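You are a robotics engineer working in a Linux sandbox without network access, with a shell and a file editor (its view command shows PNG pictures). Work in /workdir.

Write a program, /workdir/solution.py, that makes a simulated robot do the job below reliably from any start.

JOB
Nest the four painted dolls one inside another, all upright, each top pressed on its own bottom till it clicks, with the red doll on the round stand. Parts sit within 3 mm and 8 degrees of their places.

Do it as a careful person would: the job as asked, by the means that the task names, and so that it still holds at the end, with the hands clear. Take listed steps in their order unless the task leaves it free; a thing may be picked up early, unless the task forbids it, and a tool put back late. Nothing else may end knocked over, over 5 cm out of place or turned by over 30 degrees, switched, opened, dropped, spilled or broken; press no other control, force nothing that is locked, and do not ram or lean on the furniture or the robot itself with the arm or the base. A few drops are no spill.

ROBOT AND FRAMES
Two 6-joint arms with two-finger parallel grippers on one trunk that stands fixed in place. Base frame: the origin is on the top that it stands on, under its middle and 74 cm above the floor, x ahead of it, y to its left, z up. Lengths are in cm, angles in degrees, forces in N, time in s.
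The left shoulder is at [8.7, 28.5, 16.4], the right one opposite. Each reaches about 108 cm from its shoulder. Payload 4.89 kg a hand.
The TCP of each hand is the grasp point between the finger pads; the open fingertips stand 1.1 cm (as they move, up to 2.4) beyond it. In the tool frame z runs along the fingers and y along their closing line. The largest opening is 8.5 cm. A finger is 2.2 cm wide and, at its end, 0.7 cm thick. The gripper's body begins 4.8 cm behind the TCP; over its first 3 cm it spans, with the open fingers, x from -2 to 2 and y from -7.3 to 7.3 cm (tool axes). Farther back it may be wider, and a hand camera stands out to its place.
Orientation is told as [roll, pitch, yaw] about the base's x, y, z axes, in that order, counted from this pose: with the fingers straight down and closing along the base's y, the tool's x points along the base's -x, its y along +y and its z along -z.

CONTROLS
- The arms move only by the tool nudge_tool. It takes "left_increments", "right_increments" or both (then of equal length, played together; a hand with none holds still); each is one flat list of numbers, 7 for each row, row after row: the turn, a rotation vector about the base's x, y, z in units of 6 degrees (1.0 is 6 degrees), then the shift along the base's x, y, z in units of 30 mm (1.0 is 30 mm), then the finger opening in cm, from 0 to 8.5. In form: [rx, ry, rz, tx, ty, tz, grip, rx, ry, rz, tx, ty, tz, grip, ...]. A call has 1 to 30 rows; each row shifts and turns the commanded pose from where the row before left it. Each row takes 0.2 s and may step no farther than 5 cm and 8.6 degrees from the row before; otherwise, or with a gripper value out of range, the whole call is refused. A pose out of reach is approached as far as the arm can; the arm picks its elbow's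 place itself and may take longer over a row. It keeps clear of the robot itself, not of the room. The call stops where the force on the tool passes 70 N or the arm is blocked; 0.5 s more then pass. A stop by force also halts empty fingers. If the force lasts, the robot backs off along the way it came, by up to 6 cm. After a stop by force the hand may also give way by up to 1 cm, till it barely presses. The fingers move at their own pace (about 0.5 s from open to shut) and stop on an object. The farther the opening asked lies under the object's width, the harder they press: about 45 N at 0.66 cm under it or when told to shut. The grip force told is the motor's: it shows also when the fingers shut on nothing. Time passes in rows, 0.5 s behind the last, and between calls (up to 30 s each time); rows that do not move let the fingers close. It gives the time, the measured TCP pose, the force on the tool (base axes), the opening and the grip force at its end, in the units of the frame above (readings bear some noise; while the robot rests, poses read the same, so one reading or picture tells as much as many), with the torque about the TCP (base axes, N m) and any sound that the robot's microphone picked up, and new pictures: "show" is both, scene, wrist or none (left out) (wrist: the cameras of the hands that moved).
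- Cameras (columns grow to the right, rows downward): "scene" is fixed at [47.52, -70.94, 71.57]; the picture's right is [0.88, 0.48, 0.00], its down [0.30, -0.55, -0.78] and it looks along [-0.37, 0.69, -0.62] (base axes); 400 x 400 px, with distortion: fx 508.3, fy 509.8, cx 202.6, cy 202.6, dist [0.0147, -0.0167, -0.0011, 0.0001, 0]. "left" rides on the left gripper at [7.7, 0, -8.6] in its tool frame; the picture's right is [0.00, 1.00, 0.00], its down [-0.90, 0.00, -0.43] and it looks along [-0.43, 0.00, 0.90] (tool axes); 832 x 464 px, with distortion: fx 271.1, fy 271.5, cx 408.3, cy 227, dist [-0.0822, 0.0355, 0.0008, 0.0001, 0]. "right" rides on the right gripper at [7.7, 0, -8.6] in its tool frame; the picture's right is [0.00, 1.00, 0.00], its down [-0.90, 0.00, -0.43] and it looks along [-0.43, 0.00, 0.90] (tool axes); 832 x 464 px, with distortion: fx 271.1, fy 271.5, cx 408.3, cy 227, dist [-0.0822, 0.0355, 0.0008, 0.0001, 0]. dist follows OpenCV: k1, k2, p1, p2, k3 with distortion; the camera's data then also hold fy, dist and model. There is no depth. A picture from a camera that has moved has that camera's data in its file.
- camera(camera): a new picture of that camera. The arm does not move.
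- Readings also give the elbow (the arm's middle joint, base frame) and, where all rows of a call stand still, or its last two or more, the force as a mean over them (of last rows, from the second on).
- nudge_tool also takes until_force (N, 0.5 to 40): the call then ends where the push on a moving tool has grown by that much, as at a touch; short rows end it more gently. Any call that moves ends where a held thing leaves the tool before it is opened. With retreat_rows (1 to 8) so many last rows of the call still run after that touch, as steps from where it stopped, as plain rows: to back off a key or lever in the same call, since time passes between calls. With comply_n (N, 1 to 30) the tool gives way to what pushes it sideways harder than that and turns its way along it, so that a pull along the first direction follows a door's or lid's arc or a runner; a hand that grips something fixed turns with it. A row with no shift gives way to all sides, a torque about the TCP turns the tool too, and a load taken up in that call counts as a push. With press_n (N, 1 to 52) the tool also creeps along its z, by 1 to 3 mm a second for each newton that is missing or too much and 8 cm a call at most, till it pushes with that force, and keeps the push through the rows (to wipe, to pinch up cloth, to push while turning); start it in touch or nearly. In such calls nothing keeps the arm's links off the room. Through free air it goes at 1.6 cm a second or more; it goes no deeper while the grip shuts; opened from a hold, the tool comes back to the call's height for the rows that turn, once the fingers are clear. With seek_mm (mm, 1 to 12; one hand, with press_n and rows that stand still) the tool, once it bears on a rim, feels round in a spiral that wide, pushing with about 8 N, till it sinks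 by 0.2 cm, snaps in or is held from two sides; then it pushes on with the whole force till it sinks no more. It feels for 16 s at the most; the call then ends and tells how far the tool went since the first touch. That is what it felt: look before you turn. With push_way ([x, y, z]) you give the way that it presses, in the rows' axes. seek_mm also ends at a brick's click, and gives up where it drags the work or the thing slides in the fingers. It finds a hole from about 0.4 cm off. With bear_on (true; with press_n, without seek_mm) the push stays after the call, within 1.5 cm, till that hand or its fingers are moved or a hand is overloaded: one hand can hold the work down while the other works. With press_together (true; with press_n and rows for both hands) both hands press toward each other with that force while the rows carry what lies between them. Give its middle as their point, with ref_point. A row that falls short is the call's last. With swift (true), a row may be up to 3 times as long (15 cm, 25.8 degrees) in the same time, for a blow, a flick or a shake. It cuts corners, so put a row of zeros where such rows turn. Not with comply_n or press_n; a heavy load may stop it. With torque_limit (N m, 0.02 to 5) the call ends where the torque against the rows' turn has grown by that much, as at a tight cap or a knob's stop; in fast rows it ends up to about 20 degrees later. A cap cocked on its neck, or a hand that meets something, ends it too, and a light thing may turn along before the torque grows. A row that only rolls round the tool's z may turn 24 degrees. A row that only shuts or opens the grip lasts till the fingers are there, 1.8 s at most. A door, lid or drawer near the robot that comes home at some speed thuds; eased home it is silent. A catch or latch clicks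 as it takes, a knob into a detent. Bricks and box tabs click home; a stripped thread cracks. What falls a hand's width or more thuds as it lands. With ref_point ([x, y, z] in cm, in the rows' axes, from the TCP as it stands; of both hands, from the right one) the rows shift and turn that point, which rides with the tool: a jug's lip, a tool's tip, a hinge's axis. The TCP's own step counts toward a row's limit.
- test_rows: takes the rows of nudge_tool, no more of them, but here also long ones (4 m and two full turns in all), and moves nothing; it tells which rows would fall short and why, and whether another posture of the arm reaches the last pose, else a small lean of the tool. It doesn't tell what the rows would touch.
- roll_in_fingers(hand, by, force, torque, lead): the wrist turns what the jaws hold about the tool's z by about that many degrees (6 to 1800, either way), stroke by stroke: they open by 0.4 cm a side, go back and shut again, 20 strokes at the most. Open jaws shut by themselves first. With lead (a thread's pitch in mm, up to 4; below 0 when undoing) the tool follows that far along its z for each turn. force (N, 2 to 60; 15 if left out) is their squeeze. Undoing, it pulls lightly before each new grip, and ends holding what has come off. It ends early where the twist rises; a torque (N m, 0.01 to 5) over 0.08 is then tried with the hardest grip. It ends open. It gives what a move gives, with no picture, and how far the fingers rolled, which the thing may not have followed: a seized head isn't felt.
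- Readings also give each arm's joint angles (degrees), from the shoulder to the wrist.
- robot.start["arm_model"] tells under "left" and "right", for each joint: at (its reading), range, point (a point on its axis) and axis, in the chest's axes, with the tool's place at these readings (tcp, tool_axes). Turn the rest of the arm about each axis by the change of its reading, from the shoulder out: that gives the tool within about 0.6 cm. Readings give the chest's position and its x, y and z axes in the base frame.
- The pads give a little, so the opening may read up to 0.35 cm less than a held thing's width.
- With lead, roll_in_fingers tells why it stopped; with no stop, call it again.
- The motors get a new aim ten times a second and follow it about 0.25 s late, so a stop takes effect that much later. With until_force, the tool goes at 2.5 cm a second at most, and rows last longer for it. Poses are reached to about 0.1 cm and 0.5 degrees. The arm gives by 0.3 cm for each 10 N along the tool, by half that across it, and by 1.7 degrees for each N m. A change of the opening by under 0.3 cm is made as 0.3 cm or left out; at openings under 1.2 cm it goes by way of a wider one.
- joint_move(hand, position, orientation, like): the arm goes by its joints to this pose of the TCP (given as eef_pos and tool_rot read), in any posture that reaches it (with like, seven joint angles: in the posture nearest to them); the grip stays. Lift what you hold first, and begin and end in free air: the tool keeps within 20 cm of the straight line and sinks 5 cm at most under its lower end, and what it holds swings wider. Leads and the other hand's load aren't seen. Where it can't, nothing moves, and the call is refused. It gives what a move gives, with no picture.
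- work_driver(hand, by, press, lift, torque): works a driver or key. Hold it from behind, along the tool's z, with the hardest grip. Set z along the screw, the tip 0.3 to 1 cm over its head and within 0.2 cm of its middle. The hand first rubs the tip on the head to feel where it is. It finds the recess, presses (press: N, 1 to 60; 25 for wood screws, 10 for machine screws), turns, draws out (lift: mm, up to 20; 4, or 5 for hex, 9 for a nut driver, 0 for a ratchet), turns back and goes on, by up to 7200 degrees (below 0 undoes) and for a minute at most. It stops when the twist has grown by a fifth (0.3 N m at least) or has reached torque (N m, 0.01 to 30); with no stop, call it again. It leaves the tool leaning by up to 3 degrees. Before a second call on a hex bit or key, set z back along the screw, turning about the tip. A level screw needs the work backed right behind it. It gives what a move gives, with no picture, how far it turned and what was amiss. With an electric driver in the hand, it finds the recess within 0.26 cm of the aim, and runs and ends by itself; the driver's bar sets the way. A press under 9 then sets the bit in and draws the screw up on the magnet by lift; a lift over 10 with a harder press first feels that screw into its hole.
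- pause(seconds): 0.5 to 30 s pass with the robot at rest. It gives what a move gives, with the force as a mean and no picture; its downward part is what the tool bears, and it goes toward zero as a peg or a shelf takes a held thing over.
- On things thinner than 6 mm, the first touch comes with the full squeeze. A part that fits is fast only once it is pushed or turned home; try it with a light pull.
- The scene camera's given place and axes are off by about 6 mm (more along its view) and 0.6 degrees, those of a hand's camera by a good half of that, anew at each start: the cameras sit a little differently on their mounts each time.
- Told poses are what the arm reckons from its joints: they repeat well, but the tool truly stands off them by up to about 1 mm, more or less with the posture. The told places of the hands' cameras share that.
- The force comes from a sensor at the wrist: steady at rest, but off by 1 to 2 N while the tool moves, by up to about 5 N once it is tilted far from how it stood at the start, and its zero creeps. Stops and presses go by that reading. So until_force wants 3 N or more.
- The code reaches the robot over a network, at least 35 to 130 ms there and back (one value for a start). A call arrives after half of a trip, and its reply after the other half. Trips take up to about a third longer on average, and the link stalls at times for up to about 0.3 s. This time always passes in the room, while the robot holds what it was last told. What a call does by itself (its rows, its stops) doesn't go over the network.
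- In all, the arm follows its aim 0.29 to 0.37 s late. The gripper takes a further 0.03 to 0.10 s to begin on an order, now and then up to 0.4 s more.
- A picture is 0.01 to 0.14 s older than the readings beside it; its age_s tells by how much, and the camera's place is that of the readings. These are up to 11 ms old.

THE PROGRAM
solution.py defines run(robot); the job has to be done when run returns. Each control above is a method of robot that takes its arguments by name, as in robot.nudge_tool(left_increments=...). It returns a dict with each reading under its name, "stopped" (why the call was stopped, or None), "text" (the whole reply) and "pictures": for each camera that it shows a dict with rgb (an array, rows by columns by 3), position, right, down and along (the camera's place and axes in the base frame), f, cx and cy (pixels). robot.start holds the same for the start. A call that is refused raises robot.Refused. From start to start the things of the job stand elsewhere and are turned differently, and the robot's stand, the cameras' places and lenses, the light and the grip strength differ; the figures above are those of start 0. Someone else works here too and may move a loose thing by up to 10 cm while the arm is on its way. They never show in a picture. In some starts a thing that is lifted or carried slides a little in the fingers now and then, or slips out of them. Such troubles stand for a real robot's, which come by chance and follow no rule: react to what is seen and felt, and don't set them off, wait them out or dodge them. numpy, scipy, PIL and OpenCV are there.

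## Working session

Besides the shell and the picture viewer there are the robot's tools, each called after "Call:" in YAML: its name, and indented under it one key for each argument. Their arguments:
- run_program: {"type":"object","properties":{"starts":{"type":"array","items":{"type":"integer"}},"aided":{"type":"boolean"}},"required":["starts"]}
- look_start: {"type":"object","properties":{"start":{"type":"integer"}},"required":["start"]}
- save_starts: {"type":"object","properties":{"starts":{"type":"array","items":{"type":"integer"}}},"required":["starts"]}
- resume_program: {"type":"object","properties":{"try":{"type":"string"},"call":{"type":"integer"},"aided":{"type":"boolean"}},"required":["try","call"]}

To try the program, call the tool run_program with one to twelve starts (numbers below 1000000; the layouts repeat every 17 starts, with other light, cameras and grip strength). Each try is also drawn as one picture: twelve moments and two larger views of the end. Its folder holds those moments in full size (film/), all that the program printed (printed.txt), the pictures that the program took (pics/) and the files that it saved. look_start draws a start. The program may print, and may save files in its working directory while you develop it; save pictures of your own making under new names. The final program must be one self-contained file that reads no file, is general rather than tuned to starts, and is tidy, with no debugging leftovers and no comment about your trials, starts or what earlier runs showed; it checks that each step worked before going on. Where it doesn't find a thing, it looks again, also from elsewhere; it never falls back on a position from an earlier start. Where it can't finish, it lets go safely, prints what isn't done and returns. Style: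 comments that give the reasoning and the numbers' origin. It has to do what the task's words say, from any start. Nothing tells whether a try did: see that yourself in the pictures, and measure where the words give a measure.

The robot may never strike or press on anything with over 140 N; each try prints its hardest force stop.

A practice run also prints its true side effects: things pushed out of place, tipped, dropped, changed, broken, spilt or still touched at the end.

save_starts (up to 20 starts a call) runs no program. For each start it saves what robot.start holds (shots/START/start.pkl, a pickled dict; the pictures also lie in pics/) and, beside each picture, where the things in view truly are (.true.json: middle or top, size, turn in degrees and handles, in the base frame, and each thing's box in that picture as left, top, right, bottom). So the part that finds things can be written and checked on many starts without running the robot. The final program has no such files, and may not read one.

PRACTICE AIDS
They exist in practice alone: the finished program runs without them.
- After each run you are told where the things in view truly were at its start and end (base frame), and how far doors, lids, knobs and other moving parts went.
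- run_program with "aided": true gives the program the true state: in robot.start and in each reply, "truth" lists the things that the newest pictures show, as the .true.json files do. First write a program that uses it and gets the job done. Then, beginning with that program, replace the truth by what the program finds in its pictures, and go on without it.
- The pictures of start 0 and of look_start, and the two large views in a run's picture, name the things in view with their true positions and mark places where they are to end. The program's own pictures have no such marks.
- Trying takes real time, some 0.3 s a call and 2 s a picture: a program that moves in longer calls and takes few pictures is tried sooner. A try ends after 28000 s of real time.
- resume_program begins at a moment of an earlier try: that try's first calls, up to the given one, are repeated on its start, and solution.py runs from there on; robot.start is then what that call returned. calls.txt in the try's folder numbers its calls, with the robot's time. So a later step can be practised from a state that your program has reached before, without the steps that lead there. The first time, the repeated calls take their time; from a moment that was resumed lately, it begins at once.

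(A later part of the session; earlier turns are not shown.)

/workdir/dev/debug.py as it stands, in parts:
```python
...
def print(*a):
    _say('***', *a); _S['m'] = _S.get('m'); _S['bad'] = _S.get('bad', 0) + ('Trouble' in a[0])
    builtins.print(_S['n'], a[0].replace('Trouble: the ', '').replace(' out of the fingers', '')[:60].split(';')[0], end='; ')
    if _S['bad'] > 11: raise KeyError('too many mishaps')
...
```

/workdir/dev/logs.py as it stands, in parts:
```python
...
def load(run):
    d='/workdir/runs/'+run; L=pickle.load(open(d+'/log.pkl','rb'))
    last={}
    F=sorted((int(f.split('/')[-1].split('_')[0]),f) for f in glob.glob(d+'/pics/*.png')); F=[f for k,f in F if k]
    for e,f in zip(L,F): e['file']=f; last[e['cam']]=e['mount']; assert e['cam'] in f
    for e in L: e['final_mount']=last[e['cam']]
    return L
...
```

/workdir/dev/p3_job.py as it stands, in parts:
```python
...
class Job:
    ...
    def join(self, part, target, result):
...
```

```bash
cd /workdir/dev && cat > t_inner2.py <<'E'
import pickle,glob,numpy as np,sys
P=[('little yellow doll','green doll bottom'),('green doll bottom','blue doll bottom'),('blue doll bottom','red doll bottom')]
rows=[]
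for f in sorted(sum((glob.glob(f'../runs/{r}_*/log.pkl') for r in sys.argv[1:]),[])):
    L=pickle.load(open(f,'rb')); out=[]
    for a,b in P:
        s=[]
        for e in L:
            T=e['truth']
            A=T.get(a) or T.get(a.replace('bottom','top')); B=T.get(b) or T.get(b.replace('bottom','top'))
            if A and B:
                d=np.array(A['centre'])-B['centre']
                ld=e['load'][0] if e['load'] else ''
                if np.hypot(*d[:2])<0.8 and not (ld.endswith('doll') and ld.split()[0] in a): s.append((d[0],d[1],A.get('tilt') or 0,B.get('tilt') or 0))
        out.append((s[0],s[-1],len(s)) if s else None)
    print(f.split('/')[2],' | '.join('-' if o is None else f"({o[0][0]:+.1f},{o[0][1]:+.1f})t{o[0][2]:.0f}>({o[1][0]:+.1f},{o[1][1]:+.1f})t{o[1][2]:.0f}" for o in out))
E
python3 t_inner2.py 021 024 026 027
```

```text
021_start101 (+0.0,-0.1)t0>(+0.0,-0.1)t0 | (+0.1,+0.0)t0>(+0.2,+0.0)t0 | (+0.1,+0.0)t0>(+0.1,+0.0)t0
021_start116 (+0.0,-0.1)t0>(-0.1,-0.1)t0 | (+0.0,-0.1)t0>(+0.0,-0.1)t0 | (+0.0,-0.2)t0>(+0.0,-0.1)t0
021_start117 (+0.0,+0.0)t0>(+0.2,+0.0)t0 | (+0.0,+0.0)t0>(+0.2,+0.1)t0 | (+0.1,+0.0)t0>(+0.1,-0.1)t0
021_start123 (-0.1,+0.0)t0>(+0.0,+0.0)t0 | (+0.0,-0.1)t0>(+0.1,-0.1)t0 | (+0.1,+0.1)t0>(+0.1,+0.0)t0
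021_start124 (+0.0,-0.1)t0>(+0.0,-0.1)t0 | (+0.0,+0.0)t0>(-0.1,+0.0)t0 | (+0.1,+0.0)t0>(+0.1,+0.0)t0
021_start125 (+0.0,-0.1)t0>(+0.0,-0.1)t0 | (+0.1,+0.0)t0>(+0.1,+0.0)t0 | (+0.0,+0.1)t0>(+0.0,+0.0)t0
021_start126 (+0.1,+0.0)t0>(+0.0,+0.1)t0 | (+0.0,+0.0)t0>(+0.0,+0.0)t0 | (+0.0,+0.0)t0>(+0.1,+0.0)t0
021_start127 (+0.0,+0.0)t0>(+0.1,+0.1)t0 | (+0.0,+0.0)t0>(-0.1,-0.1)t0 | (+0.0,+0.0)t0>(+0.1,+0.1)t0
021_start128 (+0.2,+0.0)t0>(+0.1,+0.1)t0 | (-0.1,+0.0)t0>(+0.0,+0.2)t0 | (+0.1,+0.0)t0>(+0.1,+0.0)t0
021_start129 (+0.0,+0.1)t0>(+0.0,-0.1)t0 | (+0.0,+0.0)t0>(+0.1,+0.0)t0 | (+0.0,-0.1)t0>(+0.0,-0.1)t0
021_start130 (+0.0,+0.0)t0>(+0.0,+0.0)t0 | (-0.1,+0.0)t0>(+0.0,+0.1)t0 | (+0.1,+0.0)t0>(+0.1,-0.1)t0
021_start131 (+0.0,+0.0)t0>(+0.0,+0.0)t0 | (+0.0,-0.1)t0>(+0.0,-0.1)t0 | (+0.0,+0.0)t0>(+0.0,+0.0)t0
024_start129 (+0.1,+0.1)t0>(-0.2,+0.0)t0 | (-0.1,+0.0)t0>(+0.0,+0.0)t0 | (+0.0,+0.0)t0>(+0.0,+0.0)t0
024_start131 (+0.1,+0.1)t0>(+0.0,+0.1)t0 | (-0.1,+0.0)t0>(-0.1,+0.0)t0 | (+0.0,+0.0)t0>(+0.0,+0.0)t0
024_start132 (+0.0,+0.0)t0>(+0.0,-0.1)t0 | (+0.0,-0.1)t0>(-0.1,+0.1)t0 | (+0.1,+0.1)t0>(+0.0,+0.1)t0
024_start133 (-0.1,-0.1)t0>(+0.0,-0.1)t0 | (+0.1,-0.1)t0>(+0.1,+0.0)t0 | (+0.0,-0.1)t0>(-0.1,-0.1)t0
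024_start134 (+0.0,-0.1)t0>(+0.0,-0.1)t0 | (+0.1,-0.2)t0>(+0.1,-0.1)t0 | (+0.0,+0.0)t0>(-0.1,-0.1)t0
024_start135 (-0.1,-0.1)t0>(+0.0,+0.0)t0 | (-0.1,+0.0)t0>(-0.1,+0.0)t0 | (-0.1,+0.1)t0>(-0.1,+0.1)t0
024_start136 - | - | -
024_start137 (+0.1,+0.0)t0>(+0.1,+0.0)t0 | (+0.2,+0.0)t0>(+0.1,+0.0)t0 | (+0.1,+0.0)t0>(+0.1,+0.1)t0
026_start136 (+0.0,+0.1)t0>(-0.1,+0.2)t0 | (-0.1,+0.0)t0>(-0.2,+0.1)t0 | (+0.0,+0.1)t0>(-0.1,+0.2)t0
026_start138 (+0.1,-0.1)t0>(+0.1,-0.1)t0 | - | -
026_start139 (+0.0,+0.2)t0>(+0.0,+0.2)t0 | - | -
026_start140 (+0.1,+0.0)t0>(+0.1,+0.0)t0 | - | -
026_start141 (+0.0,+0.0)t0>(-0.1,+0.1)t0 | (-0.1,+0.0)t0>(+0.0,+0.0)t0 | (+0.0,-0.1)t0>(-0.1,+0.0)t0
026_start142 (+0.1,-0.1)t0>(+0.1,-0.1)t0 | - | -
026_start153 (+0.0,-0.1)t0>(+0.1,-0.1)t0 | (+0.0,+0.1)t0>(+0.1,+0.0)t0 | (+0.1,+0.0)t0>(+0.0,-0.2)t0
026_start170 - | - | -
027_start143 (+0.0,-0.2)t0>(+0.0,-0.1)t0 | (+0.0,+0.0)t0>(+0.1,+0.0)t0 | (+0.1,+0.1)t0>(+0.1,+0.1)t0
027_start144 (-0.1,-0.1)t0>(-0.1,+0.0)t0 | (+0.0,-0.1)t0>(+0.0,-0.1)t0 | (+0.1,-0.1)t0>(+0.1,-0.1)t0
027_start145 (+0.2,+0.1)t0>(+0.2,+0.1)t0 | (-0.1,+0.1)t0>(-0.1,+0.1)t0 | (+0.1,+0.0)t0>(+0.0,+0.0)t0
027_start146 (+0.0,+0.1)t0>(+0.0,+0.1)t0 | (+0.0,+0.0)t0>(+0.0,+0.0)t0 | (+0.0,+0.0)t0>(+0.0,+0.0)t0
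027_start147 (+0.1,+0.0)t0>(+0.1,+0.0)t0 | (+0.0,+0.0)t0>(+0.0,+0.0)t0 | (+0.1,+0.0)t0>(+0.1,+0.0)t0
027_start148 (+0.0,+0.0)t0>(+0.0,+0.1)t0 | (+0.0,+0.0)t0>(+0.0,+0.1)t0 | (+0.0,+0.0)t0>(+0.0,-0.1)t0
027_start149 (+0.0,-0.1)t0>(+0.2,+0.2)t0 | (+0.0,-0.1)t0>(+0.0,-0.1)t0 | (+0.2,+0.0)t0>(+0.2,+0.0)t0
027_start150 (-0.1,+0.0)t0>(+0.0,+0.0)t0 | (+0.0,-0.2)t0>(-0.1,-0.1)t0 | (+0.0,-0.1)t0>(+0.0,-0.1)t0
027_start151 (+0.0,-0.1)t0>(+0.0,-0.1)t0 | (-0.1,+0.0)t0>(-0.1,+0.0)t0 | (+0.2,+0.0)t0>(+0.2,-0.1)t0
027_start152 (+0.1,-0.1)t0>(+0.1,+0.0)t0 | (+0.0,+0.0)t0>(+0.0,+0.0)t0 | (+0.1,+0.0)t0>(+0.1,+0.0)t0
027_start154 (+0.1,-0.1)t0>(+0.0,-0.1)t0 | (+0.0,+0.0)t0>(+0.0,+0.0)t0 | (+0.1,+0.0)t0>(+0.2,+0.0)t0
027_start155 (+0.1,+0.0)t0>(+0.1,+0.0)t0 | (+0.1,-0.1)t0>(+0.1,+0.0)t0 | (+0.0,+0.1)t0>(+0.0,+0.2)t0
```

```bash
cd /workdir && ls start0/pics shots | head -20 | tr '\n' ' '; python3 - <<'E'
from PIL import Image
im=Image.open('start0/pics/000_scene.png'); print(im.size)
im.resize((1000,1000),Image.LANCZOS).save('dev/v.png')
E
ls shots/0 2>/dev/null; f=$(ls shots/*/pics/*scene*.true.json shots/*/*scene*.true.json 2>/dev/null | head -1); echo $f; head -c 900 $f
```

```text
shots: 0 1 10 11 12 13 14 15 16 2 3 4 5 6 7 8 9  start0/pics: (400, 400)
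pics
start.pkl
shots/0/pics/000_scene.true.json
{"time_s": 0.0, "things": [{"name": "red doll bottom", "centre": [34.9, 6.0, 2.7], "size": [5.8, 5.8, 5.5], "yaw": -97.0, "tilt": 0, "foot_top_z": [0.0, 5.5], "box": [319, 225, 350, 261]}, {"name": "blue doll bottom", "centre": [26.9, 2.2, 2.2], "size": [4.6, 4.6, 4.4], "yaw": 79.0, "tilt": 0, "foot_top_z": [0.0, 4.4], "box": [276, 229, 300, 257]}, {"name": "green doll bottom", "centre": [23.4, 28.6, 1.6], "size": [3.3, 3.3, 3.3], "yaw": 115.0, "tilt": 0, "foot_top_z": [0.0, 3.3], "box": [307, 165, 322, 182]}, {"name": "little yellow doll", "centre": [-7.2, 37.2, 2.0], "size": [2.1, 2.1, 4.0], "yaw": 125.0, "tilt": 0, "foot_top_z": [0.0, 4.0], "box": [213, 119, 221, 133]}, {"name": "green doll top", "centre": [28.0, -14.3, 1.9], "size": [3.3, 3.3, 3.8], "yaw": 82.0, "tilt": 0, "foot_top_z": [0.0, 3.8], "box": [249, 293, 268, 317]}, {"name": "blue doll top", "centre": [1.1, 17.8, 2.7], "s
```

View /workdir/dev/v.png

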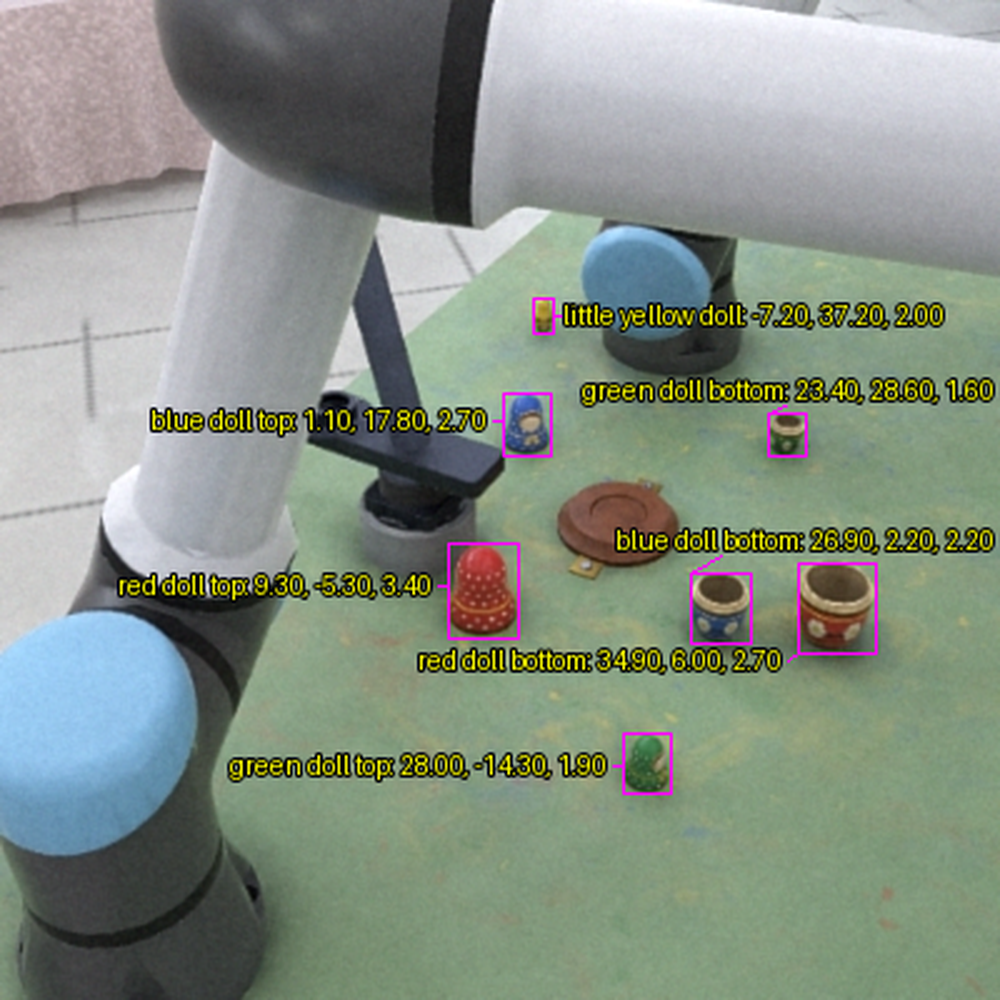

